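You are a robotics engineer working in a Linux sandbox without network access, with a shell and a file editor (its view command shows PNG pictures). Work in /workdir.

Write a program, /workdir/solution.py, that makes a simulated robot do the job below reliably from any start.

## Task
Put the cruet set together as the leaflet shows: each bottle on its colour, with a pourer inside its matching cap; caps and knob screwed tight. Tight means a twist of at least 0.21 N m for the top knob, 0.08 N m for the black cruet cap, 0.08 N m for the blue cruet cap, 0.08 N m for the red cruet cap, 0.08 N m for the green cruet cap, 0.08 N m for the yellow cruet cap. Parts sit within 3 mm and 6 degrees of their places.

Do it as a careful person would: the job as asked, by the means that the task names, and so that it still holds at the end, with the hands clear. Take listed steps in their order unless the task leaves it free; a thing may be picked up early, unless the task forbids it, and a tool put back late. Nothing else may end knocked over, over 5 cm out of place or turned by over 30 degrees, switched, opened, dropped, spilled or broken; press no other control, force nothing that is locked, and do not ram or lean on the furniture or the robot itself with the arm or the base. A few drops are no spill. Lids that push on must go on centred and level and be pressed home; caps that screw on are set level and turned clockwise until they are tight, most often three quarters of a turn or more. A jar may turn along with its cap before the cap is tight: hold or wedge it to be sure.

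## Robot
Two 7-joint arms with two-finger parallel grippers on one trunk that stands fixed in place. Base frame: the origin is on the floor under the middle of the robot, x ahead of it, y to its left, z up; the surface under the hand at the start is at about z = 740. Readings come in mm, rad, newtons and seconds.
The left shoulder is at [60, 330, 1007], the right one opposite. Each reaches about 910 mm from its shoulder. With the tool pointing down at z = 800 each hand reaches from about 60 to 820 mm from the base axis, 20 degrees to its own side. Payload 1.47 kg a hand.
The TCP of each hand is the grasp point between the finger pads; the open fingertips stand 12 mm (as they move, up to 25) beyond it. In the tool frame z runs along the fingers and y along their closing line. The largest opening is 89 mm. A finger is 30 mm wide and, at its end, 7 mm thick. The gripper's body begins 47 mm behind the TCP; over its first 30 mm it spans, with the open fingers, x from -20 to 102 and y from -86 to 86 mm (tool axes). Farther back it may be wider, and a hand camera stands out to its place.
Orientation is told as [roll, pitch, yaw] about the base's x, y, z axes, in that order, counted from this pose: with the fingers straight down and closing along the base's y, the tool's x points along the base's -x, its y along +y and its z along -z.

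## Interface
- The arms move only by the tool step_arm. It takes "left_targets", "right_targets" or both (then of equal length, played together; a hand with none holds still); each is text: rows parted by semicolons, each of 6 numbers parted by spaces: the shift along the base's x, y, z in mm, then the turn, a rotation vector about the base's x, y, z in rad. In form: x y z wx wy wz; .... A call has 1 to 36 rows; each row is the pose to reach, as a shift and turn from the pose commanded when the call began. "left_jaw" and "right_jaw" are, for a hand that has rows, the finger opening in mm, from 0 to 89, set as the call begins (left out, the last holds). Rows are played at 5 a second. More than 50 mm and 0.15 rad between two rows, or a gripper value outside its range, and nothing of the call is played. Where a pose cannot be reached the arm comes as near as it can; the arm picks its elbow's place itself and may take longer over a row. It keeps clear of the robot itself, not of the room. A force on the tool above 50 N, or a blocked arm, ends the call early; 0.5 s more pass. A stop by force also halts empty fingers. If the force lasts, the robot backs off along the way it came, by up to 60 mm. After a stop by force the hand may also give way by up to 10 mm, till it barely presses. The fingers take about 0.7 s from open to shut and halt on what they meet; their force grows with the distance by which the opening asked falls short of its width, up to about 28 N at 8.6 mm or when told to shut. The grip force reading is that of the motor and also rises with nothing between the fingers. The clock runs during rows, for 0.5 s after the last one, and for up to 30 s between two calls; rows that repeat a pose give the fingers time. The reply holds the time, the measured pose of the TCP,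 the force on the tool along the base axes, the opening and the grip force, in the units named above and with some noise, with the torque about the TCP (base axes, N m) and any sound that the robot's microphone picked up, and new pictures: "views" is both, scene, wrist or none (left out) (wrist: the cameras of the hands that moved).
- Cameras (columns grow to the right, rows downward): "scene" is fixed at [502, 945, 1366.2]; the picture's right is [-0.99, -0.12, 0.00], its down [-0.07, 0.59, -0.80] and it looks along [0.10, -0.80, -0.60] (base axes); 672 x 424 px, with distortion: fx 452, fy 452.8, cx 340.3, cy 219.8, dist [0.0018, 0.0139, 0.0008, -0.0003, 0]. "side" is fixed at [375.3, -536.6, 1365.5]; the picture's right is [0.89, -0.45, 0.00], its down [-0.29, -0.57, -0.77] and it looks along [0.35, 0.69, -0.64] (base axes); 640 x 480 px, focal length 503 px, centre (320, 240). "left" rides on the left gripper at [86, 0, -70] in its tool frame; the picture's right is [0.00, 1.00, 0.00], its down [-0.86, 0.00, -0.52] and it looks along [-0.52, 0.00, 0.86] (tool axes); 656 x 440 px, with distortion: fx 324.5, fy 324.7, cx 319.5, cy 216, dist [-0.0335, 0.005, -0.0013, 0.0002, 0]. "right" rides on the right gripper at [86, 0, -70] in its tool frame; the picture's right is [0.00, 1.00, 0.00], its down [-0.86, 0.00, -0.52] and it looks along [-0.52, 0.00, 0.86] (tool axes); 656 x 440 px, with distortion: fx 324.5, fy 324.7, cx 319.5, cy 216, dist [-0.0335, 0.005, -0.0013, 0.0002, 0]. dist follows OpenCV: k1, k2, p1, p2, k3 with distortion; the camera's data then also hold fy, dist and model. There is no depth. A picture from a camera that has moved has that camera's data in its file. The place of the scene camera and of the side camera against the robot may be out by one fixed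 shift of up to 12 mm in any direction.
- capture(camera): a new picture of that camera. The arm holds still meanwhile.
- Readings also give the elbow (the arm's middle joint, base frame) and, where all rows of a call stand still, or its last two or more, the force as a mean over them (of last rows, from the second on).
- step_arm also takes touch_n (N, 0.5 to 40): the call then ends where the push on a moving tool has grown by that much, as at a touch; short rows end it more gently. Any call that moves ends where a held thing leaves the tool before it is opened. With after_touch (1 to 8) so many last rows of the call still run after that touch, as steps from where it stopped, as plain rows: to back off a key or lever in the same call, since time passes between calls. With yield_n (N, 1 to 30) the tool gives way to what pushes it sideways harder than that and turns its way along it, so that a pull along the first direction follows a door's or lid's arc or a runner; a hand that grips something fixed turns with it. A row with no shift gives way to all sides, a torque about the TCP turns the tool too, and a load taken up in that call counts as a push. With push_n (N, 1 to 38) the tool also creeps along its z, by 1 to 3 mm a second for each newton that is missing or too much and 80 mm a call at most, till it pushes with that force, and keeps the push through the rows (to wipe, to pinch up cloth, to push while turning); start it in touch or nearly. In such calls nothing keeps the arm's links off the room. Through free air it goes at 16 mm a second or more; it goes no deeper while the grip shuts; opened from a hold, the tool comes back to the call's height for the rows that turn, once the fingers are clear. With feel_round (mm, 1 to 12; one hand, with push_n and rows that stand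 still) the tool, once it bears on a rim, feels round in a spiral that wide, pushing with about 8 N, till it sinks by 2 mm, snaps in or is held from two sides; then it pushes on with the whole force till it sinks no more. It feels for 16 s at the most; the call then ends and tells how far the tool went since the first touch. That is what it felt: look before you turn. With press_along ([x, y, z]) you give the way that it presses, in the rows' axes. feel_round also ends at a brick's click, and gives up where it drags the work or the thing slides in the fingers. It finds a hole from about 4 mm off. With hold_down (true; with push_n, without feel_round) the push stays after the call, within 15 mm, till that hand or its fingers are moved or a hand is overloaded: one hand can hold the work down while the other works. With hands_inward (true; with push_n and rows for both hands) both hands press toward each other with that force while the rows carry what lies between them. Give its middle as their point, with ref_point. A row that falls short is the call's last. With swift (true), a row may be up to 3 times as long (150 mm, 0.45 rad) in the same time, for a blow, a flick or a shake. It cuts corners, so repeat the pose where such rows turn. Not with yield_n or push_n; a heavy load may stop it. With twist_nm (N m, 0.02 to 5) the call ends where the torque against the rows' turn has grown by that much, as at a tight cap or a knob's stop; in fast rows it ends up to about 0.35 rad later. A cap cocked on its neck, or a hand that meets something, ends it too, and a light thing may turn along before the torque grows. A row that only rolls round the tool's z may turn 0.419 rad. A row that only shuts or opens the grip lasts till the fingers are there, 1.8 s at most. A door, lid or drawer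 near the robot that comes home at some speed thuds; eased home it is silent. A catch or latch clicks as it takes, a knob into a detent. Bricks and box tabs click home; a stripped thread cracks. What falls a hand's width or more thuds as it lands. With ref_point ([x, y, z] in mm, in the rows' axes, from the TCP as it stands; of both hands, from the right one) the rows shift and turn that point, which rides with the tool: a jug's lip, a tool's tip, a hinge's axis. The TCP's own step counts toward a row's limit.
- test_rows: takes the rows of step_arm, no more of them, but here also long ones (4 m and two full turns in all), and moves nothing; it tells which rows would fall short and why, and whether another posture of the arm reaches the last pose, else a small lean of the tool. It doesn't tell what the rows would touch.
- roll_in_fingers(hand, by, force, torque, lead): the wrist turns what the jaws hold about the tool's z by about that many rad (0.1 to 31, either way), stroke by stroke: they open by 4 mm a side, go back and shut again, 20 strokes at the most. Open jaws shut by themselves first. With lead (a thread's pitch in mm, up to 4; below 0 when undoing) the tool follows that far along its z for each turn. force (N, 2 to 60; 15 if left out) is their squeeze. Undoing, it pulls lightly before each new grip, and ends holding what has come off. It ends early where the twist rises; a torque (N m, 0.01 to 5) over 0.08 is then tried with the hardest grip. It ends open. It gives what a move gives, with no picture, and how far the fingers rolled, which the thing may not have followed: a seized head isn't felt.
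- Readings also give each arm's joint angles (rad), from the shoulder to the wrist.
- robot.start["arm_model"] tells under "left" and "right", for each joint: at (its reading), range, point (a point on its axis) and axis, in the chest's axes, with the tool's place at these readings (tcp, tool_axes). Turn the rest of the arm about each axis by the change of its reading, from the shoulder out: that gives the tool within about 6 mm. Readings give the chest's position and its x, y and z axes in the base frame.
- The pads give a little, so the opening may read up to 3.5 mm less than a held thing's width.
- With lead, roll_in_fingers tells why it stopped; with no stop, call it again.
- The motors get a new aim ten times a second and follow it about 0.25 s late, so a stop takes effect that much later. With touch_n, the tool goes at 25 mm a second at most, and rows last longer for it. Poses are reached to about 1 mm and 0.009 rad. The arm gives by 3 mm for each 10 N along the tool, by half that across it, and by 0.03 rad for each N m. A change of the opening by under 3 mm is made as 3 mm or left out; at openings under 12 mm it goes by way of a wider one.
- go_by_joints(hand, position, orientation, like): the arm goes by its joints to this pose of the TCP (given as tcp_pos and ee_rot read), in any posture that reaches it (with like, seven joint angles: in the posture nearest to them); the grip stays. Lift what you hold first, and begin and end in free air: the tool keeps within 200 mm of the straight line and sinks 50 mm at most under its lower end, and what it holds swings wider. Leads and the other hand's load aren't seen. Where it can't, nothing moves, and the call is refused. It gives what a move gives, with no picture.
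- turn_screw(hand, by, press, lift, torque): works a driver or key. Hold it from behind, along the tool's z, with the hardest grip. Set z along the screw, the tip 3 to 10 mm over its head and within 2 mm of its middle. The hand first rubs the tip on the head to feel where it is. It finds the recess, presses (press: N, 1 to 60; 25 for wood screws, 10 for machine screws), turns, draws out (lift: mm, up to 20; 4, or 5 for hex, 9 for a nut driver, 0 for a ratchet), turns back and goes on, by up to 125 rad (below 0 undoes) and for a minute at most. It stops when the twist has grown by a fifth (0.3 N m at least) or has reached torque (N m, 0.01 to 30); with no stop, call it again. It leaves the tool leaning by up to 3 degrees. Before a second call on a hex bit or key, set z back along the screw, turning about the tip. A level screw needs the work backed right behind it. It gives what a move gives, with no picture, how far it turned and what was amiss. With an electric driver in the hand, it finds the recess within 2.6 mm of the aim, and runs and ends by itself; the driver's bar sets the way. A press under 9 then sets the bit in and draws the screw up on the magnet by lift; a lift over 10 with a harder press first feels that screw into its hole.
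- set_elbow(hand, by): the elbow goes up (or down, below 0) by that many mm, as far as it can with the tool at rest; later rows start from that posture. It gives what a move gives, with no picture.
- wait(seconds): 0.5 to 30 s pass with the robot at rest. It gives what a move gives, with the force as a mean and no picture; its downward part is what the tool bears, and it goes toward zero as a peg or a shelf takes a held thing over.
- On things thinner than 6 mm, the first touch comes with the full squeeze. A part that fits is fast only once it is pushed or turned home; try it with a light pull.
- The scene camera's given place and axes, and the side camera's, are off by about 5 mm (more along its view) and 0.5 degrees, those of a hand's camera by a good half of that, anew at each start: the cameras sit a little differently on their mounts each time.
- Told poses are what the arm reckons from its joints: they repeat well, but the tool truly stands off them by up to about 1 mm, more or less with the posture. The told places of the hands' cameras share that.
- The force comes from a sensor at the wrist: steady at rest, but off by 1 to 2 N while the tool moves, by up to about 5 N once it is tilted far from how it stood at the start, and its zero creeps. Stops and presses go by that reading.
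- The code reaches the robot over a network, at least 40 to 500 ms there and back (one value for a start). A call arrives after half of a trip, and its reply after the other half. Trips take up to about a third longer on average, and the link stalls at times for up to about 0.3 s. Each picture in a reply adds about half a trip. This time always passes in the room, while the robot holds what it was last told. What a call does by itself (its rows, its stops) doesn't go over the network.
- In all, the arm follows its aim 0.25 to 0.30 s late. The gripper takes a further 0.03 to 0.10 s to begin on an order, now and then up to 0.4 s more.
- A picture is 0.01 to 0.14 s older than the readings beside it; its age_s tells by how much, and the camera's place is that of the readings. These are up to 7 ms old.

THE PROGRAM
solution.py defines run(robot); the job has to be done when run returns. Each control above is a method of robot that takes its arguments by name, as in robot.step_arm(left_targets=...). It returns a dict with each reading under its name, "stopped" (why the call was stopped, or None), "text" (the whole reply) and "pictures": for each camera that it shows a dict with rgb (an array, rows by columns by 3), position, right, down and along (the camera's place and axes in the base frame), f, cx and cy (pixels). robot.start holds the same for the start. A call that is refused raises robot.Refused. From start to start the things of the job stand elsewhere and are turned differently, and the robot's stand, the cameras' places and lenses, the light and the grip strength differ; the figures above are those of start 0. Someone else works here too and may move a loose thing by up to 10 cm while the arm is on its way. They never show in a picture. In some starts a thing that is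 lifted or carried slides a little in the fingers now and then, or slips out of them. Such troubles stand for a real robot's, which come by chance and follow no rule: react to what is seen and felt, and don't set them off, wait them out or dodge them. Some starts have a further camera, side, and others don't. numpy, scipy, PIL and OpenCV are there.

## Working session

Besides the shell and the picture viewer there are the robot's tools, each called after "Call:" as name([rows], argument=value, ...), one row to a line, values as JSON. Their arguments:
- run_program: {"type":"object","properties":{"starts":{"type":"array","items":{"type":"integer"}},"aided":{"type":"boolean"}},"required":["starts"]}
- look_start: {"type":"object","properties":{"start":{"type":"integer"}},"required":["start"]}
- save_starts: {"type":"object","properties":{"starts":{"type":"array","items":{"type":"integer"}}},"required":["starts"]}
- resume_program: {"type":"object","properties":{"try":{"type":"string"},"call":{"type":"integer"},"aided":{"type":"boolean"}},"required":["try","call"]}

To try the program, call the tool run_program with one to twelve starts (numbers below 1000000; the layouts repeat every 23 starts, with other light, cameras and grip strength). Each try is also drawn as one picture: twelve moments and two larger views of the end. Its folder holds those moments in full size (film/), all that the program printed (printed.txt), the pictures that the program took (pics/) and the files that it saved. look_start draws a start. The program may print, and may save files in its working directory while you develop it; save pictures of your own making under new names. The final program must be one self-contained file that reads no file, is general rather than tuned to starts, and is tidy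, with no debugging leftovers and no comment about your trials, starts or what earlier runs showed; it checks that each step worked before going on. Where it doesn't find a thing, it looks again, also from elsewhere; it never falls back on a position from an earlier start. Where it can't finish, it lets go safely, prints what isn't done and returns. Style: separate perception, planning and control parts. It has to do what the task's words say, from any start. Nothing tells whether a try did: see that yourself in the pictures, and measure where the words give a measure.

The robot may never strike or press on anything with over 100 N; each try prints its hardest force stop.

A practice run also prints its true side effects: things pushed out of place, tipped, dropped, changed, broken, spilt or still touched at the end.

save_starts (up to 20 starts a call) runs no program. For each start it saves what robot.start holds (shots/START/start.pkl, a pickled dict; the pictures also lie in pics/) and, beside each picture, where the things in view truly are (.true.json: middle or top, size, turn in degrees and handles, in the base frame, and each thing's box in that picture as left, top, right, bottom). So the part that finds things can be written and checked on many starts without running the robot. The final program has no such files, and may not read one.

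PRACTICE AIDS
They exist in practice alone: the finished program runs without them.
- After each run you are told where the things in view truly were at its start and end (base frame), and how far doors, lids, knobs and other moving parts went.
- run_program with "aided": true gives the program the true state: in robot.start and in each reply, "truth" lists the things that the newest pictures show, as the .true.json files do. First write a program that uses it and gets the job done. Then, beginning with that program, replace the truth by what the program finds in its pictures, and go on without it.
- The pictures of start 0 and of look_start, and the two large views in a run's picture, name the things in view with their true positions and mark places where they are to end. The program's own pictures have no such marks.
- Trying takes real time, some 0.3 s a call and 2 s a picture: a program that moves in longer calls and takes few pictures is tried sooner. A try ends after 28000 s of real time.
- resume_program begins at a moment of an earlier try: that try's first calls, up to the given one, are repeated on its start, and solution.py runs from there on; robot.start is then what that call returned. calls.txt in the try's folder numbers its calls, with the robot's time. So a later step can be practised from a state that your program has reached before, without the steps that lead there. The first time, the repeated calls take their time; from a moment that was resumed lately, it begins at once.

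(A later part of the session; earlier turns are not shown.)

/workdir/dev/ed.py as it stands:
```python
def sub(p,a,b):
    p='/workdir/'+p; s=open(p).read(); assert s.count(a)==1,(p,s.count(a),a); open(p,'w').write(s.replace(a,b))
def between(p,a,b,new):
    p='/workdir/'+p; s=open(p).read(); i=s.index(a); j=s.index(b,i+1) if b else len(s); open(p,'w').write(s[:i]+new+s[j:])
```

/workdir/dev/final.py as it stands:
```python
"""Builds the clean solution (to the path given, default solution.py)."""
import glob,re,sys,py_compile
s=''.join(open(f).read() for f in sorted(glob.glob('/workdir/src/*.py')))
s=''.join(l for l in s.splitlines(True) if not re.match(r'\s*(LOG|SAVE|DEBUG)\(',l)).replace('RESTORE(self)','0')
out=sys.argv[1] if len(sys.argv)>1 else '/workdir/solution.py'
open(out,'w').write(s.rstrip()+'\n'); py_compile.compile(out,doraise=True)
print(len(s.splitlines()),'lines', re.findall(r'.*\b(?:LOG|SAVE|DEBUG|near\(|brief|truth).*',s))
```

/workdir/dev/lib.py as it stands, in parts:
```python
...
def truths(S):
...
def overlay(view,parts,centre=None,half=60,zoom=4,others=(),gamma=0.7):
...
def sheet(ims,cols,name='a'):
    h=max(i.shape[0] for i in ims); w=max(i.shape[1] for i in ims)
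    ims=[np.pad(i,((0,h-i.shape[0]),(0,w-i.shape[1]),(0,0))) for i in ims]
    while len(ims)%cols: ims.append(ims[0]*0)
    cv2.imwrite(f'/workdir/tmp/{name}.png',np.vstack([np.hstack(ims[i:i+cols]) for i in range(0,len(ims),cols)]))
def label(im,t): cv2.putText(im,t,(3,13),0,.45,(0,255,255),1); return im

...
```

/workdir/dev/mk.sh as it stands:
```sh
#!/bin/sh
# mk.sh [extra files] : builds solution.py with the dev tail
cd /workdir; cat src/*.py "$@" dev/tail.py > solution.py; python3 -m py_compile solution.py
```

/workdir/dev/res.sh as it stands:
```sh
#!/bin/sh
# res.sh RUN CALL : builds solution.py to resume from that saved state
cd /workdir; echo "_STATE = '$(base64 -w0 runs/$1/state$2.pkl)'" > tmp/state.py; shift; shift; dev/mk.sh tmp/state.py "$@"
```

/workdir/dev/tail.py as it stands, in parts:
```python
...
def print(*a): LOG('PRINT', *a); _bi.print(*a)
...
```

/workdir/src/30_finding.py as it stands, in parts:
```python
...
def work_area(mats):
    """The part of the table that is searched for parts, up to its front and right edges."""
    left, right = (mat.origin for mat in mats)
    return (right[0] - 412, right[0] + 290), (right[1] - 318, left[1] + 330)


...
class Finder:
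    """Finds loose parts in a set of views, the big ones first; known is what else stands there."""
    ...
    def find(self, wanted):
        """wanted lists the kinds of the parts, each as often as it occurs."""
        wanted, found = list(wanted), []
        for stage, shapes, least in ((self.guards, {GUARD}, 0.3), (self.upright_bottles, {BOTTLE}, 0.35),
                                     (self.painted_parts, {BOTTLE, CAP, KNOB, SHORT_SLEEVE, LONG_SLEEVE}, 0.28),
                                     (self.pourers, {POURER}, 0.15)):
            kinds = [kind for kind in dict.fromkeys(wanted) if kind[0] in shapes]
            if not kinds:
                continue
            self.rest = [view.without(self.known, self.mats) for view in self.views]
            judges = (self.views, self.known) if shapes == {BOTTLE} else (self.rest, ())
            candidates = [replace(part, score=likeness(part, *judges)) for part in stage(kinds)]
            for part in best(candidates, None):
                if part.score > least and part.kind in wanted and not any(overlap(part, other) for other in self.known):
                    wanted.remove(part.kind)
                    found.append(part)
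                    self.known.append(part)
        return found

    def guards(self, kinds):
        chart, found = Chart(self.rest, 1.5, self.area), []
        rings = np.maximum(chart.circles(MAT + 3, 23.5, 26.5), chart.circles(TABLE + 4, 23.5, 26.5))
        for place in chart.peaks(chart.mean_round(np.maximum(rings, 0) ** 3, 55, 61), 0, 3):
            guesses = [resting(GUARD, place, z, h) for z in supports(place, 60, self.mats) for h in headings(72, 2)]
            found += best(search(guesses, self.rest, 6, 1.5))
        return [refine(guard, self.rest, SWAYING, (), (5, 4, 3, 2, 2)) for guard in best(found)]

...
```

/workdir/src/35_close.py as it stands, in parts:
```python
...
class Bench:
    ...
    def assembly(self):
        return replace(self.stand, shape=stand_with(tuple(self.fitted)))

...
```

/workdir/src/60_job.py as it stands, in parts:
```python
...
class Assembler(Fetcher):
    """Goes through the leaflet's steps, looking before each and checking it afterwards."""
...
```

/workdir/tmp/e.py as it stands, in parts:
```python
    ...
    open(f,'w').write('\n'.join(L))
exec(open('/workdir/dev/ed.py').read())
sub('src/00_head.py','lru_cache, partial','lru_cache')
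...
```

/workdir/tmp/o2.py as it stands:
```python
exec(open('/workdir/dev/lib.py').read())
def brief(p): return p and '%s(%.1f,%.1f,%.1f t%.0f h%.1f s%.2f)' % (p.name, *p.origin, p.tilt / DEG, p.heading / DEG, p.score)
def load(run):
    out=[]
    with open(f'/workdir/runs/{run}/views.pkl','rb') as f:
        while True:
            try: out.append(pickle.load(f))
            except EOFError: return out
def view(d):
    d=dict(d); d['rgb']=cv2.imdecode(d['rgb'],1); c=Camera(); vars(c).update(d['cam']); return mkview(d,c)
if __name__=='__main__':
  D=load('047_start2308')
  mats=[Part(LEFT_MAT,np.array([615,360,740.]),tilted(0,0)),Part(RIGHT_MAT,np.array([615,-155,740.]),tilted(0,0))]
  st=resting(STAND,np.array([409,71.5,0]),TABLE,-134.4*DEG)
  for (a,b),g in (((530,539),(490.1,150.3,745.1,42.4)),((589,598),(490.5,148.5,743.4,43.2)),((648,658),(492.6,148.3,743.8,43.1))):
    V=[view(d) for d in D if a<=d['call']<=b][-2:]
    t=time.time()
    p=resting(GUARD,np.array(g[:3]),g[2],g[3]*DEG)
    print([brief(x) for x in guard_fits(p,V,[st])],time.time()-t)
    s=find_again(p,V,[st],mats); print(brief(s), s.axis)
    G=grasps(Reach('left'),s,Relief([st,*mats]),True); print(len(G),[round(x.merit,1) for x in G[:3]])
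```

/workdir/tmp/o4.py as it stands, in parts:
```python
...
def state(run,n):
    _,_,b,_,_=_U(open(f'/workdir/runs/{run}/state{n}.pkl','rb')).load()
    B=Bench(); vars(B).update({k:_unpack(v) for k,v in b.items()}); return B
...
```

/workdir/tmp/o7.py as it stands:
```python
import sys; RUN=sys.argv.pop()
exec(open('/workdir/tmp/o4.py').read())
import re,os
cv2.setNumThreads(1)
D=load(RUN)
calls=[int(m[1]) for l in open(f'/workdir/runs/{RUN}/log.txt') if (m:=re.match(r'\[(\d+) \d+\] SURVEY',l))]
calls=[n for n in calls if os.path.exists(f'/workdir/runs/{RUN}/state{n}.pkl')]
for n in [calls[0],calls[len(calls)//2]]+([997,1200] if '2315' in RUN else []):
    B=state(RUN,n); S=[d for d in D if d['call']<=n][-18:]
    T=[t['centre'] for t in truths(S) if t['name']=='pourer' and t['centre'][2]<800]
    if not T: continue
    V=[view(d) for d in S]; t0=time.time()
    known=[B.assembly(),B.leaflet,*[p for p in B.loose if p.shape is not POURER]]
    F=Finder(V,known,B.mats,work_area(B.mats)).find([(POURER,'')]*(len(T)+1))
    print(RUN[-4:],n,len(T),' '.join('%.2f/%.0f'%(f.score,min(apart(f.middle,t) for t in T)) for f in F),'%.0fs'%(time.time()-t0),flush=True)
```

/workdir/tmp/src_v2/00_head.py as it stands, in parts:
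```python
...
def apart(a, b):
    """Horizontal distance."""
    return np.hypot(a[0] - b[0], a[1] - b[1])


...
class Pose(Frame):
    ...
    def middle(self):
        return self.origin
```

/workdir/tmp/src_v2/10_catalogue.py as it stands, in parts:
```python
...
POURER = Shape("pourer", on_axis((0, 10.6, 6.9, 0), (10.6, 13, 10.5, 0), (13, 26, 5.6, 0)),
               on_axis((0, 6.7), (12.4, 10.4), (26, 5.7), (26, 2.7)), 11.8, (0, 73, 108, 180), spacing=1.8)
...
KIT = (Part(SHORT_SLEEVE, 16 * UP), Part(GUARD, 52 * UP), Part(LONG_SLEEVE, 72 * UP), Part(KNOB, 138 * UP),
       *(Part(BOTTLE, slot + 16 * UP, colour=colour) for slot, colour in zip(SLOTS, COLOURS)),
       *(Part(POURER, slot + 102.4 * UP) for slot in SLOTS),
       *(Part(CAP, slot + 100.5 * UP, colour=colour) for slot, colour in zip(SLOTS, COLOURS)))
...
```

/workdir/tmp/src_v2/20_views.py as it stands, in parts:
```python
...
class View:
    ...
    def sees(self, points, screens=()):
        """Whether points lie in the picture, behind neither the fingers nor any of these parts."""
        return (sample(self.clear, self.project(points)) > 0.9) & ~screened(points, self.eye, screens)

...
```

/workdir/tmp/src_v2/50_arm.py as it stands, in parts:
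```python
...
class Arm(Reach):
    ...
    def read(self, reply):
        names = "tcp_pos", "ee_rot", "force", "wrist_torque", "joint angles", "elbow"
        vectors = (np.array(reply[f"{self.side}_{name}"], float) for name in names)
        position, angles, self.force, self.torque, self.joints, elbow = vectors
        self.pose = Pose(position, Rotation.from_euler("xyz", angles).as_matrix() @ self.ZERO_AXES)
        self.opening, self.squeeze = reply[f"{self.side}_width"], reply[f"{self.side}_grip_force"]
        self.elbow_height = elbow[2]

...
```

```bash
cd /workdir && cat > tmp/o8.py <<'E'
exec(open('/workdir/tmp/o4.py').read())
ims=[]
for RUN,n in (('047_start2306',51),('047_start2306',1154),('047_start2312',885),('047_start2304',1030)):
    D=load(RUN); B=state(RUN,n); S=[d for d in D if d['call']<=n][-18:]
    T=[t['centre'] for t in truths(S) if t['name']=='pourer' and t['centre'][2]<800]
    V=[view(d) for d in S]
    known=[B.assembly(),B.leaflet,*[p for p in B.loose if p.shape is not POURER]]
    for f in Finder(V,known,B.mats,work_area(B.mats)).find([(POURER,'')]*(len(T)+3)):
        if min(apart(f.middle,t) for t in T)>15:
            W=[w for w in V if w.sees(f.middle[None])[0]]
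            print(RUN[-4:],n,brief(f),len(W),np.round(work_area(B.mats)).ravel())
            if f.score>.22: ims+=[label(overlay(w,[f],f.middle,35,2.5),'%s %.2f'%(RUN[-4:],f.score)) for w in W[:3]]
sheet(ims,8)
E
python3 tmp/o8.py; sed -n '/^def edge_score/,/^def /p' src/20_views.py
```

```text
2306 51 pourer(893.1,-502.9,746.9 t73 h22.1 s0.35) 1 [ 254.  956. -492.  676.]
2306 51 pourer(824.6,-497.2,754.0 t108 h-173.1 s0.29) 1 [ 254.  956. -492.  676.]
2306 51 pourer(864.1,-506.6,747.0 t73 h33.4 s0.25) 1 [ 254.  956. -492.  676.]
2306 1154 pourer(893.9,-503.4,746.9 t73 h21.4 s0.32) 1 [ 254.  956. -492.  676.]
2306 1154 pourer(825.0,-497.6,754.0 t108 h-173.0 s0.29) 1 [ 254.  956. -492.  676.]
2306 1154 pourer(893.2,-488.0,747.0 t73 h-130.0 s0.21) 1 [ 254.  956. -492.  676.]
2306 1154 pourer(862.6,-503.3,747.0 t73 h20.9 s0.20) 1 [ 254.  956. -492.  676.]
2312 885 pourer(859.7,-451.7,747.0 t73 h25.1 s0.37) 1 [ 203.  905. -443.  724.]
2312 885 pourer(819.7,-445.3,754.0 t108 h-170.5 s0.23) 1 [ 203.  905. -443.  724.]
2312 885 pourer(334.2,80.9,754.0 t108 h18.2 s0.17) 6 [ 203.  905. -443.  724.]
2304 1030 pourer(885.7,-436.4,747.0 t73 h-137.4 s0.23) 1 [ 204.  906. -436.  725.]
2304 1030 pourer(777.5,207.2,747.3 t74 h0.1 s0.17) 5 [ 204.  906. -436.  725.]
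2304 1030 pourer(775.8,227.5,746.9 t73 h-7.0 s0.16) 5 [ 204.  906. -436.  725.]
def edge_score(part, views, others=()):
    """How well the pictures bear out the part's edges, from about 0 to 1."""
    total = weight = 0.0
    for view in views:
        pixels, normals, fullness = view.normals(*visible_edges(part, view, others))
        total += fullness @ view.agreement(pixels, normals)
        weight += fullness.sum()
    return total / (weight + 10)


def robust_solve(rates, offsets, weights, slack, so_far, scale):
```

View /workdir/tmp/a.png

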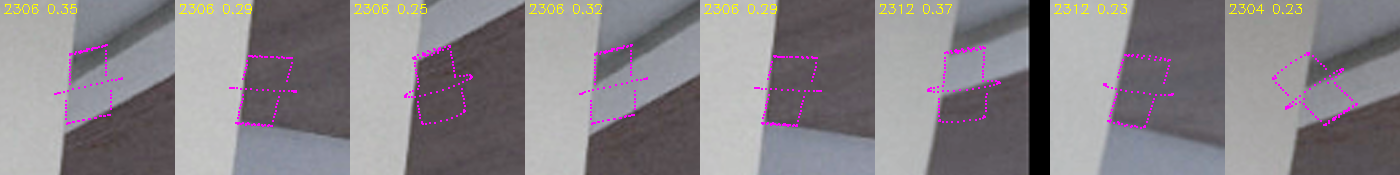

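```bash
cd /workdir && python3 - <<'E'
exec(open('dev/ed.py').read())
sub('src/30_finding.py','for part in stage(kinds)]','for part in stage(kinds) if self.covers(part)]')
sub('src/30_finding.py','''    def guards(self, kinds):''','''    def covers(self, part):
        return all(least < value < most for value, (least, most) in zip(part.middle, self.area))

    def guards(self, kinds):''')
E
for s in 2306 2312 2308 2319; do echo 047_start$s; done | OMP_NUM_THREADS=1 xargs -P 2 -n1 python3 tmp/o7.py
cat > tmp/p2.py <<'E'

_tasks = Assembler.tasks
Assembler.tasks = lambda s: [t for t in _tasks(s) if KIT.index(t[1]) <= _UPTO and t[0] != "check"]
E
echo "_UPTO = 0" > tmp/p3.py; dev/res.sh 047_start2301 141 tmp/p2.py tmp/p3.py
```

```text
2306 51 5 0.51/1 0.46/1 0.45/2 0.41/1 0.40/1 0.18/404 13s
2312 51 5 0.51/1 0.47/1 0.37/1 0.37/1 0.34/0 0.18/462 16s
2306 1154 2 0.30/1 0.17/462 12s
2312 885 4 0.48/0 0.44/0 0.30/2 0.24/2 0.17/196 14s
2308 51 5 0.57/2 0.52/2 0.47/2 0.47/2 0.45/2 0.27/393 13s
2319 51 5 0.51/2 0.50/2 0.47/2 0.46/2 0.39/2 14s
2319 643 5 0.53/2 0.46/2 0.45/2 0.44/2 0.39/2 0.22/357 14s
```

Call:
resume_program(try="047_start2301", call=141, aided=true)

```text
start 2301: the program ran to its end; ended at 498 s after 109 calls; force stops 0; side effects: none; picture: runs/048_start2301/film.png
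truly, at the start (base frame, mm): cruet stand middle [609.0, 264.0, 815.0], turned -88.0 degrees; short sleeve middle [547.0, 625.0, 758.0], turned -65.0 degrees; long sleeve middle [477.0, 590.0, 783.0], turned -110.0 degrees; ring guard middle [649.0, 495.0, 760.0], turned -90.0 degrees; black banded cruet middle [497.0, -22.0, 798.0], turned -99.0 degrees; pourer middle [528.0, -86.0, 763.0], turned 171.0 degrees; blue banded cruet middle [533.0, 175.0, 761.0], turned -157.0 degrees; pourer middle [571.0, 32.0, 763.0], turned -5.0 degrees; red banded cruet middle [739.0, 116.0, 798.0], turned 103.0 degrees; pourer middle [683.0, -118.0, 763.0], turned -179.0 degrees; green banded cruet middle [731.0, -19.0, 798.0], turned 73.0 degrees; pourer middle [429.0, 36.0, 750.0], turned 99.0 degrees; yellow banded cruet middle [641.0, 79.0, 798.0], turned 145.0 degrees; pourer middle [596.0, -21.0, 763.0], turned -54.0 degrees; top knob middle [510.0, 425.0, 763.0], turned 90.0 degrees; black cruet cap middle [555.0, -133.0, 766.0], turned 90.0 degrees
truly, at the end (base frame, mm): cruet stand middle [420.0, 240.0, 815.0], turned -111.0 degrees; short sleeve middle [420.0, 239.0, 774.0], turned -129.0 degrees; long sleeve middle [477.0, 590.0, 783.0], turned -110.0 degrees; ring guard middle [649.0, 495.0, 760.0], turned -90.0 degrees; black banded cruet middle [497.0, -22.0, 798.0], turned -99.0 degrees; pourer middle [528.0, -86.0, 763.0], turned 171.0 degrees; blue banded cruet middle [684.0, 358.0, 761.0], turned 78.0 degrees; pourer middle [571.0, 32.0, 763.0], turned -5.0 degrees; red banded cruet middle [739.0, 116.0, 798.0], turned 103.0 degrees; pourer middle [683.0, -118.0, 763.0], turned -179.0 degrees; green banded cruet middle [731.0, -19.0, 798.0], turned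 73.0 degrees; pourer middle [429.0, 36.0, 750.0], turned 99.0 degrees; yellow banded cruet middle [641.0, 79.0, 798.0], turned 145.0 degrees; pourer middle [596.0, -21.0, 763.0], turned -54.0 degrees; top knob middle [510.0, 425.0, 763.0], turned 90.0 degrees; black cruet cap middle [555.0, -133.0, 766.0], turned 90.0 degrees
Setback on trying to make ready for the short sleeve: the left hand met something
The cruet set is assembled.
```

```bash
cd /workdir && echo "_UPTO = 1" > tmp/p3.py; dev/res.sh 047_start2308 523 tmp/p2.py tmp/p3.py
```

```text
(no output)
```

Call:
resume_program(try="047_start2308", call=523, aided=true)

```text
start 2308: the program ran to its end; ended at 1011 s after 36 calls; force stops 0; side effects: none; picture: runs/049_start2308/film.png
truly, at the start (base frame, mm): cruet stand middle [585.0, 100.0, 815.0], turned -90.0 degrees; short sleeve middle [502.0, 482.0, 749.0], turned -173.0 degrees; long sleeve middle [475.0, 478.0, 773.0], turned -176.0 degrees; ring guard middle [648.0, 307.0, 760.0], turned 92.0 degrees; black banded cruet middle [665.0, -145.0, 798.0], turned -90.0 degrees; pourer middle [633.0, -231.0, 763.0], turned 58.0 degrees; blue banded cruet middle [515.0, -70.0, 798.0], turned -90.0 degrees; pourer middle [531.0, -245.0, 763.0], turned -100.0 degrees; red banded cruet middle [733.0, 34.0, 760.0], turned -5.0 degrees; pourer middle [557.0, -288.0, 763.0], turned 143.0 degrees; green banded cruet middle [591.0, -161.0, 798.0], turned -120.0 degrees; pourer middle [634.0, -297.0, 763.0], turned 6.0 degrees; yellow banded cruet middle [615.0, -70.0, 798.0], turned -90.0 degrees; pourer middle [716.0, -192.0, 763.0], turned 104.0 degrees; top knob middle [510.0, 275.0, 763.0], turned 90.0 degrees; black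 cruet cap middle [481.0, -133.0, 766.0], turned 77.0 degrees
truly, at the end (base frame, mm): cruet stand middle [408.0, 71.0, 815.0], turned -117.0 degrees; short sleeve middle [407.0, 71.0, 774.0], turned -60.0 degrees; long sleeve middle [475.0, 478.0, 773.0], turned -176.0 degrees; ring guard middle [403.0, 67.0, 802.0], turned -44.0 degrees; black banded cruet middle [665.0, -145.0, 798.0], turned -90.0 degrees; pourer middle [633.0, -231.0, 763.0], turned 58.0 degrees; blue banded cruet middle [515.0, -70.0, 798.0], turned -90.0 degrees; pourer middle [531.0, -245.0, 763.0], turned -100.0 degrees; red banded cruet middle [733.0, 34.0, 760.0], turned -5.0 degrees; pourer middle [557.0, -288.0, 763.0], turned 143.0 degrees; green banded cruet middle [591.0, -161.0, 798.0], turned -120.0 degrees; pourer middle [634.0, -297.0, 763.0], turned 6.0 degrees; yellow banded cruet middle [615.0, -70.0, 798.0], turned -90.0 degrees; pourer middle [716.0, -192.0, 763.0], turned 104.0 degrees; top knob middle [510.0, 275.0, 763.0], turned 90.0 degrees; black cruet cap middle [481.0, -133.0, 766.0], turned 77.0 degrees
The cruet set is assembled.
```

```bash
cd /workdir && echo "_UPTO = 13" > tmp/p3.py; dev/res.sh 047_start2315 1127 tmp/p2.py tmp/p3.py
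```

```text
(no output)
```

Call:
resume_program(try="047_start2315", call=1127, aided=true)

```text
start 2315: the program ran to its end; ended at 2537 s after 299 calls; force stops 0; side effects: none; picture: runs/050_start2315/film.png
truly, at the start (base frame, mm): cruet stand middle [585.0, 250.0, 815.0], turned -90.0 degrees; short sleeve middle [640.0, 606.0, 768.0], turned -18.0 degrees; long sleeve middle [520.0, 599.0, 783.0], turned -178.0 degrees; ring guard middle [675.0, 460.0, 760.0], turned 102.0 degrees; black banded cruet middle [633.0, 8.0, 798.0], turned -134.0 degrees; pourer middle [437.0, 2.0, 750.0], turned 82.0 degrees; blue banded cruet middle [515.0, 80.0, 798.0], turned -90.0 degrees; pourer middle [499.0, 1.0, 763.0], turned 135.0 degrees; red banded cruet middle [732.0, 196.0, 788.0], turned 4.0 degrees; pourer middle [639.0, -90.0, 763.0], turned 117.0 degrees; green banded cruet middle [565.0, 5.0, 798.0], turned -90.0 degrees; pourer middle [712.0, -30.0, 763.0], turned 22.0 degrees; yellow banded cruet middle [624.0, 114.0, 798.0], turned -58.0 degrees; pourer middle [755.0, -9.0, 763.0], turned -131.0 degrees; top knob middle [510.0, 425.0, 763.0], turned 90.0 degrees; black cruet cap middle [560.0, -122.0, 766.0], turned 36.0 degrees
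truly, at the end (base frame, mm): cruet stand middle [420.0, 250.0, 815.0], turned -90.0 degrees; short sleeve middle [420.0, 250.0, 774.0], turned -65.0 degrees; long sleeve middle [420.0, 250.0, 845.0], turned 109.0 degrees; ring guard middle [424.0, 246.0, 802.0], turned 53.0 degrees; black banded cruet middle [362.0, 250.0, 804.0], turned -117.0 degrees; pourer middle [403.0, 305.0, 855.0], turned 105.0 degrees; blue banded cruet middle [402.0, 194.0, 804.0], turned -135.0 degrees; pourer middle [402.0, 194.0, 855.0], turned 77.0 degrees; red banded cruet middle [465.0, 216.0, 804.0], turned -2.0 degrees; pourer middle [465.0, 216.0, 855.0], turned 152.0 degrees; green banded cruet middle [467.0, 283.0, 804.0], turned -68.0 degrees; pourer middle [362.0, 250.0, 855.0], turned 130.0 degrees; yellow banded cruet middle [403.0, 306.0, 804.0], turned -76.0 degrees; pourer middle [467.0, 283.0, 855.0], turned -81.0 degrees; top knob middle [420.0, 250.0, 891.0], turned 54.0 degrees; black cruet cap middle [560.0, -122.0, 766.0], turned 36.0 degrees
Setback on trying to fit the pourer: the right hand met something
Setback on trying to fit the pourer: the left hand met something
The cruet set is assembled.
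```

```bash
cd /workdir; python3 dev/final.py; grep -v "^\[[0-9 ]*\]   \." runs/050_start2315/log.txt | grep -v "STAND\|PROUD\|INHAND\|NECK" | cut -c1-130
```

```text
2436 lines []
[1128 1985] ==== FIT pourer
[1140 2006] INSPECT pourer(455.6,-24.8,747.1 t73 h92.5 s0.28) -> pourer(454.2,-25.2,746.8 t72 h90.6 s0.36)
[1140 2006]    TRUTH pourer [455.0, -13.0, 750.0] -9.0 73 [733.0, 768.0]
[1141 2006] GRASP right 5.6 42.4593086530924 [444.1 -14.  767.8   0.   -0.    0. ] [392.7   3.6 767.8   0.7  -0.    0. ]
[1143 2012] PRINT Setback on trying to fit the pourer: the right hand met something
[1194 2078] SURVEY stand(420.3,250.2,740.0 t0 h-108.3 s0.69) 7 6 yellow cap(736.7,-105.6,750.2 t2 h0.0 s0.88) red cap(484.4,-130.4
[1194 2078] ==== FIT pourer
[1223 2146] INSPECT pourer(455.7,-25.0,747.0 t72 h91.8 s0.32) -> pourer(454.5,-23.5,746.8 t73 h89.4 s0.29)
[1223 2146]    TRUTH pourer [455.0, -13.0, 750.0] -9.0 73 [733.0, 768.0]
[1225 2148] GRASP left 5.2 42.41036722068547 [444.6 -12.2 767.5  -3.1  -0.    0. ] [392.7   3.6 767.8  -2.4  -0.    0. ]
[1227 2153] PRINT Setback on trying to fit the pourer: the left hand met something
[1268 2208] SURVEY stand(420.5,250.1,740.0 t0 h-108.3 s0.70) 7 7 yellow cap(736.3,-105.5,750.1 t2 h0.1 s0.85) blue cap(676.1,-133.
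[1268 2208] ==== FIT pourer
[1298 2284] INSPECT pourer(442.5,27.5,746.6 t73 h-10.7 s0.24) -> pourer(440.8,27.0,747.3 t73 h-9.7 s0.29)
[1298 2284]    TRUTH pourer [454.0, 25.0, 752.0] -115.0 65 [733.0, 770.0]
[1299 2284] GRASP right 2.2 26.0 [443.9  31.3 771.3  -0.2  -0.2   0. ] [512.2 -10.7 781.2   2.4  -0.   -0. ]
[1318 2318] INSPECT pourer(455.6,-25.7,747.2 t74 h91.0 s0.27) -> pourer(454.7,-25.2,746.5 t72 h91.0 s0.35)
[1318 2318]    TRUTH pourer [455.0, -13.0, 750.0] -9.0 73 [733.0, 768.0]
[1319 2318] GRASP right 5.6 42.473552778489136 [444.5 -14.  767.6  -0.   -0.    0. ] [377.7 -11.4 767.8   0.7  -0.    0. ]
[1338 2351] INSPECT pourer(393.1,-13.5,746.8 t72 h131.2 s0.35) -> pourer(394.4,-14.3,746.6 t73 h131.6 s0.47)
[1338 2351]    TRUTH pourer [386.0, -5.0, 750.0] 31.0 73 [733.0, 768.0]
[1339 2351] GRASP right 4.3 33 [380.1   1.9 768.4  -0.8  -0.7  -0.6] [396.3   4.2 769.4   0.7  -0.2   0.2]
[1356 2398] INSPECT pourer(385.8,-5.2,742.3 t0 h-140.1 s0.47) -> pourer(386.7,-4.0,740.0 t1 h-0.0 s0.60)
[1356 2398]    TRUTH pourer [386.0, -5.0, 753.0] 96.0 0 [740.0, 766.0]
[1357 2398] GRASP left 7.3 23.2 [386.6  -4.3 780.   -0.8   0.   -0. ] final
[1363 2411]    TRUTH pourer [367.0, 332.0, 886.0] 105.0 1 [873.0, 899.0]
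[1375 2432] ==== FIT pourer
[1387 2455] INSPECT pourer(513.1,-11.9,757.0 t73 h140.0 s0.29) -> pourer(511.1,-11.6,756.7 t72 h141.9 s0.40)
[1387 2455]    TRUTH pourer [501.0, -4.0, 760.0] 42.0 73 [743.0, 778.0]
[1388 2455] GRASP right 4.4 33 [494.1   1.7 778.6  -0.7  -0.6  -0.8] [411.1  19.  769.3   0.7  -0.2   0.2]
[1405 2500] INSPECT pourer(400.6,10.2,741.7 t0 h-140.2 s0.40) -> pourer(401.1,11.0,740.1 t1 h-0.0 s0.50)
[1405 2500]    TRUTH pourer [401.0, 10.0, 753.0] 96.0 0 [740.0, 766.0]
[1406 2500] GRASP left 7.3 23.2 [401.4  11.1 780.1  -0.8   0.   -0. ] final
[1412 2512]    TRUTH pourer [318.0, 264.0, 886.0] 129.0 1 [873.0, 899.0]
[1426 2537] PRINT The cruet set is assembled.
[1426 2537] END cpu 73
```

```bash
cd /workdir && grep "^\[114[2-3] \|^\[122[6-7] " runs/050_start2315/log.txt | cut -c1-150; python3 dev/unused.py; awk 'length>120{print FILENAME": "FNR": "length}' solution.py; diff tmp/final_v2.py solution.py | grep '^[>]' | cut -c3-
```

```text
[1142 2010]   . r 7 jaw=42.5 [444.3, -13.8, 812.8] [0.002, -0.007, 3.138] F [-0.8, 0.2, 0.5] T [-0.06, -0.11, -0.01] w 42.2 q 0.3 0.3 0.4 2.1 -0.2 0.7
[1143 2012]   . r 7 touch_n=4 [444.7, -13.8, 782.7] [-0.004, 0.0, -3.136] F [-1.0, 0.0, 1.2] T [-0.07, -0.1, 0.0] w 42.2 q 0.3 0.4 0.4 2.1 -0.2 0.6 0.
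[1143 2012] PRINT Setback on trying to fit the pourer: the right hand met something
[1226 2151]   . l 7 jaw=42.4 [444.8, -12.1, 813.3] [0.0, 0.0, 0.001] F [0.4, -0.1, -0.3] T [-0.01, 0.04, 0.01] w 41.9 q 0.3 0.4 0.4 2.0 -0.2 0.8 -2.2 
[1227 2153]   . l 7 touch_n=4 [444.0, -12.6, 781.1] [0.0, -0.004, 0.0] F [0.3, 0.7, 0.1] T [-0.14, 0.05, 0.02] w 41.9 q 0.3 0.5 0.4 2.1 -0.3 0.7 -2.2 
[1227 2153] PRINT Setback on trying to fit the pourer: the left hand met something
unused ['_']
speckle {'view'}
guards {'kinds'}
Counter({110: 82, 120: 12})
[]
['__init__', '__init__', '__init__', '__init__', 'guards', 'upright_bottles', 'painted_parts', '__init__', 'elbow', '__init__', 'read', '__init__']
solution.py: 1305: 122
SWAYING = (4, 4, 3, 0.05, 0.05, 0.1)
            candidates = [replace(part, score=likeness(part, *judges)) for part in stage(kinds) if self.covers(part)]
    def covers(self, part):
        return all(least < value < most for value, (least, most) in zip(part.middle, self.area))

        return [refine(guard, self.rest, SWAYING, (), (5, 4, 3, 2, 2)) for guard in best(found)]
        places = chart.peaks(chart.mean_round(specks, 0, 11) - chart.mean_round(specks, 22, 28), 0.005, 32)
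        return [part for place in places for part in fits_near(kinds[0], place, 17, self.views, self.known, self.mats)]
        found = leaning_fits(part, views, others)
def leaning_fits(part, views, others):
    """Poses of the guard or the stand; unless it fits well as it was seen, also ones with a side up on something."""
    seen = refine(track(part, views, others), views, SWAYING, others)
    if seen.score > 0.75:
        return [seen]
    flat = [resting(part.shape, seen.middle, z, seen.heading) for z in (TABLE, MAT)]
    guesses = [guess.moved(part.shape.radius * tilt * UP, tilt * level(heading), guess.origin)
               for guess, tilt, heading in product(flat, (0.08, 0.16, 0.24), headings(360, 30))]
    return [seen, *(refine(fit, views, SWAYING, others) for fit in best(search(guesses, views, 14, 1.0, others), 5))]


    def handle(self):
        """What the stand can be carried by: its knob or its bare rod; None if the long sleeve is loose on the rod."""
        long_sleeve, knob = KIT[2:4]
        if knob in self.fitted:
            return self.on_stand(knob)
        return None if long_sleeve in self.fitted else self.stand

    def lies_by_stand(self, part):
        """Whether a part lies so close by the stand that the fingers cannot get round it."""
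        return part.tilt > 1 and apart(part.middle, self.stand.origin) < STAND.radius + 38

    return part.tilt < 15 * DEG or part.shape is GUARD
def straight_grips(part):
    """Ways to take a standing part along its axis: tool axes, height on the part, width, depth and offset on the pads."""
    settle = turned(np.cross(UP, part.axis)) if part.shape is GUARD else np.eye(3)
    return [(settle @ hand_axes(h), *STANDING_GRIP[part.shape], 8, 0) for h in headings(360, 7.5)]


def firm_grips(part):
    """All ways to take a part so that it stays as it lies."""
    if abs(part.axis[2]) > 0.9 or stands(part):
    if part.shape not in (BOTTLE, POURER):
def pinches(part):
    """Ways to get a lying part out of a tight place: across its middle from any side, though it may then turn."""
    ways = [hand_axes(h, lean * DEG) for h, lean in product(headings(360, 15), (0, 20))]
    widths = [2 * abs((part.skin() - part.middle) @ axes[:, 1]).max() for axes in ways]
    return [(axes, part.shape.middle, width, depth, aside) for (axes, width), depth, aside
            in product(zip(ways, widths), (7, 4), (0, -6, 6, -10, 10)) if width < 70 and not stands(part)]


def grasps(reach, part, relief, options):
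    """The possible grasps of a part, the best first."""
    return sorted(possible_grasps(reach, part, relief, options), key=lambda grasp: -grasp.merit)
    options = [option for option in firm_grips(part)
def transfers(part, options, relief, spots, at_hand):
        for grasp in grasps(reach, part, relief, options):
def spot_aside(stand, part, relief, mats):
    """A free place near by for the stand that leaves the hands room round a part."""
    gap = np.mean([mat.origin[:2] for mat in mats], 0)
    grid = gap + list(product(range(-265, 30, 10), range(-150, 151, 10)))
    room = np.minimum(norm(grid - part.middle[:2], axis=1), 190)
    merit = room - 0.2 * norm(grid - stand.origin[:2], axis=1) - 1000 * (relief.under(grid, 102) > TABLE)
    return at_height(grid[merit.argmax()], TABLE)


    """Goes to a part and grips it as the hand's load. A lying one that turns in the grip is kept, to be put aside."""
    try:
        clasp(arm, grasp.width)
    except Setback:
        if arm.opening > 5 and not stands(grasp.part):
            arm.load = replace(grasp, width=arm.opening)
        raise
    """Moves loose things about; misses lists the poses at which a grasp has failed."""

    def __init__(self, robot):
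        super().__init__(robot)
        self.misses = []

    def untried(self, grasp):
        pose = grasp.pose
        return all(norm(pose.origin - miss.origin) > 8 or norm(pose.turn_to(miss)) > 0.2 for miss in self.misses)
            for grasp in grasps(self.left, part, relief, straight_grips(part))[:12]:
                if self.untried(grasp) and self.use("left").can_visit([(grasp.pose, None)], bench.relief()):
        for grips in (firm_grips, pinches):
            for grasp, release in islice(transfers(part, grips(part), relief, spots, at_hand), 60):
                stops = [(grasp.pose, None), (release, grasp)]
                if self.untried(grasp) and self.use(grasp.side).can_visit(stops, relief):
                    return grasp, release
    def seize(self, grasp):
        """Carries out a grasp, which counts as a miss unless it works."""
        self.misses.append(grasp.pose)
        pick(self.arms[grasp.side], grasp, self.bench.relief())
        self.misses.clear()

        self.seize(grasp)
    def take_from_beside_stand(self, part):
        """Takes a part that lies right by the stand to a free spot, with the stand moved away meanwhile."""
        bench, place = self.bench, self.bench.stand.origin
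        self.use("left")
        self.look_at_stand()
        self.move_stand(spot_aside(bench.stand, part, bench.relief(bench.stand, *bench.fitted), bench.mats))
        if not self.take(part, keep_off=place):
            self.make_room(part.middle)
        self.use("left")
        self.draw_up_stand()

            if self.bench.handle() and self.bench.lies_by_stand(parts[0]):
                self.take_from_beside_stand(parts[0])
            elif not any(map(self.take, parts)):
    def move_stand(self, spot):
        """Carries the stand to a spot by its handle; after a miss it first looks whether the stand leans."""
        arm, bench = self.left, self.bench
        if self.misses:
            views = [self.look_at_stand(twist=twist) for twist in (60, -60)]
            bench.stand = replace(best(leaning_fits(bench.assembly(), views, bench.loose))[0], shape=STAND)
        handle = bench.handle()
        (station, width), upright = STANDING_GRIP[handle.shape], hand_axes(arm.outward(handle.origin))
        pose = grip_pose(handle, station, width, turned(np.cross(UP, handle.axis)) @ upright)
        self.seize(Grasp("left", bench.assembly(), pose, width, 44))
        arm.glide(arm.aim.raised(25), 8, rest=0)
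        stand = set_down(arm, arm.load.pose_for(spot, upright), bench.relief(bench.stand, *bench.fitted))
        bench.stand = resting(STAND, stand.origin, TABLE, stand.heading)
        self.look_at_stand()

        """Brings the stand to where both hands can work on it."""
                self.use("left")
                self.move_stand(bench.work_spot)
        if self.setbacks and self.bench.handle():
```

```bash
cd /workdir && grep -n "def straight_grips" -A4 src/40_planning.py && awk 'length>120{print FILENAME": "FNR": "length}' src/*.py; wc -l src/*.py solution.py; cat dev/final.py
```

```text
201:def straight_grips(part):
202-    """Ways to take a standing part along its axis: tool axes, height on the part, width, depth and offset on the pads."""
203-    settle = turned(np.cross(UP, part.axis)) if part.shape is GUARD else np.eye(3)
204-    return [(settle @ hand_axes(h), *STANDING_GRIP[part.shape], 8, 0) for h in headings(360, 7.5)]
205-
src/40_planning.py: 202: 122
src/60_job.py: 133: 133
src/60_job.py: 212: 146
   131 src/00_head.py
   267 src/10_catalogue.py
   264 src/20_views.py
    71 src/25_mount.py
   270 src/30_finding.py
   100 src/35_close.py
   348 src/40_planning.py
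   102 src/45_plan2.py
   145 src/50_arm.py
   181 src/55_skills.py
   576 src/60_job.py
  2436 solution.py
  4891 total
"""Builds the clean solution (to the path given, default solution.py)."""
import glob,re,sys,py_compile
s=''.join(open(f).read() for f in sorted(glob.glob('/workdir/src/*.py')))
s=''.join(l for l in s.splitlines(True) if not re.match(r'\s*(LOG|SAVE|DEBUG)\(',l)).replace('RESTORE(self)','0')
out=sys.argv[1] if len(sys.argv)>1 else '/workdir/solution.py'
open(out,'w').write(s.rstrip()+'\n'); py_compile.compile(out,doraise=True)
print(len(s.splitlines()),'lines', re.findall(r'.*\b(?:LOG|SAVE|DEBUG|near\(|brief|truth).*',s))
```

```bash
cd /workdir && python3 - <<'E'
p='src/40_planning.py'
s=open(p).read()
s=s.replace('"""Ways to take a standing part along its axis: tool axes, height on the part, width, depth and offset on the pads."""','"""Ways to take a standing part along its axis: tool axes, height on the part, width, depth, offset on the pads."""')
open(p,'w').write(s)
E
python3 dev/final.py; awk 'length>120{print FILENAME": "FNR": "length}' solution.py; md5sum solution.py; cp solution.py tmp/final_v3.py; rm -rf tmp/src_v3; cp -r src tmp/src_v3
python3 - <<'E'
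import random
random.seed(77)
for l in [0,1,4,6,8,10,12,13,15,16,17,18,19,21,2,3,5,7,9,11,14,20,22]:
    n=random.randrange(3000,43000)*23+l
    print(l,n)
E
```

```text
2436 lines []
3cf2c74679b1f054319e140995d16888  solution.py
0 449926
1 560235
4 366417
6 431486
8 360096
10 242430
12 509623
13 786843
15 909941
16 427471
17 288276
18 906908
19 823603
21 72678
2 490960
3 111737
5 818368
7 329275
9 357245
11 833692
14 654686
20 344652
22 568674
```

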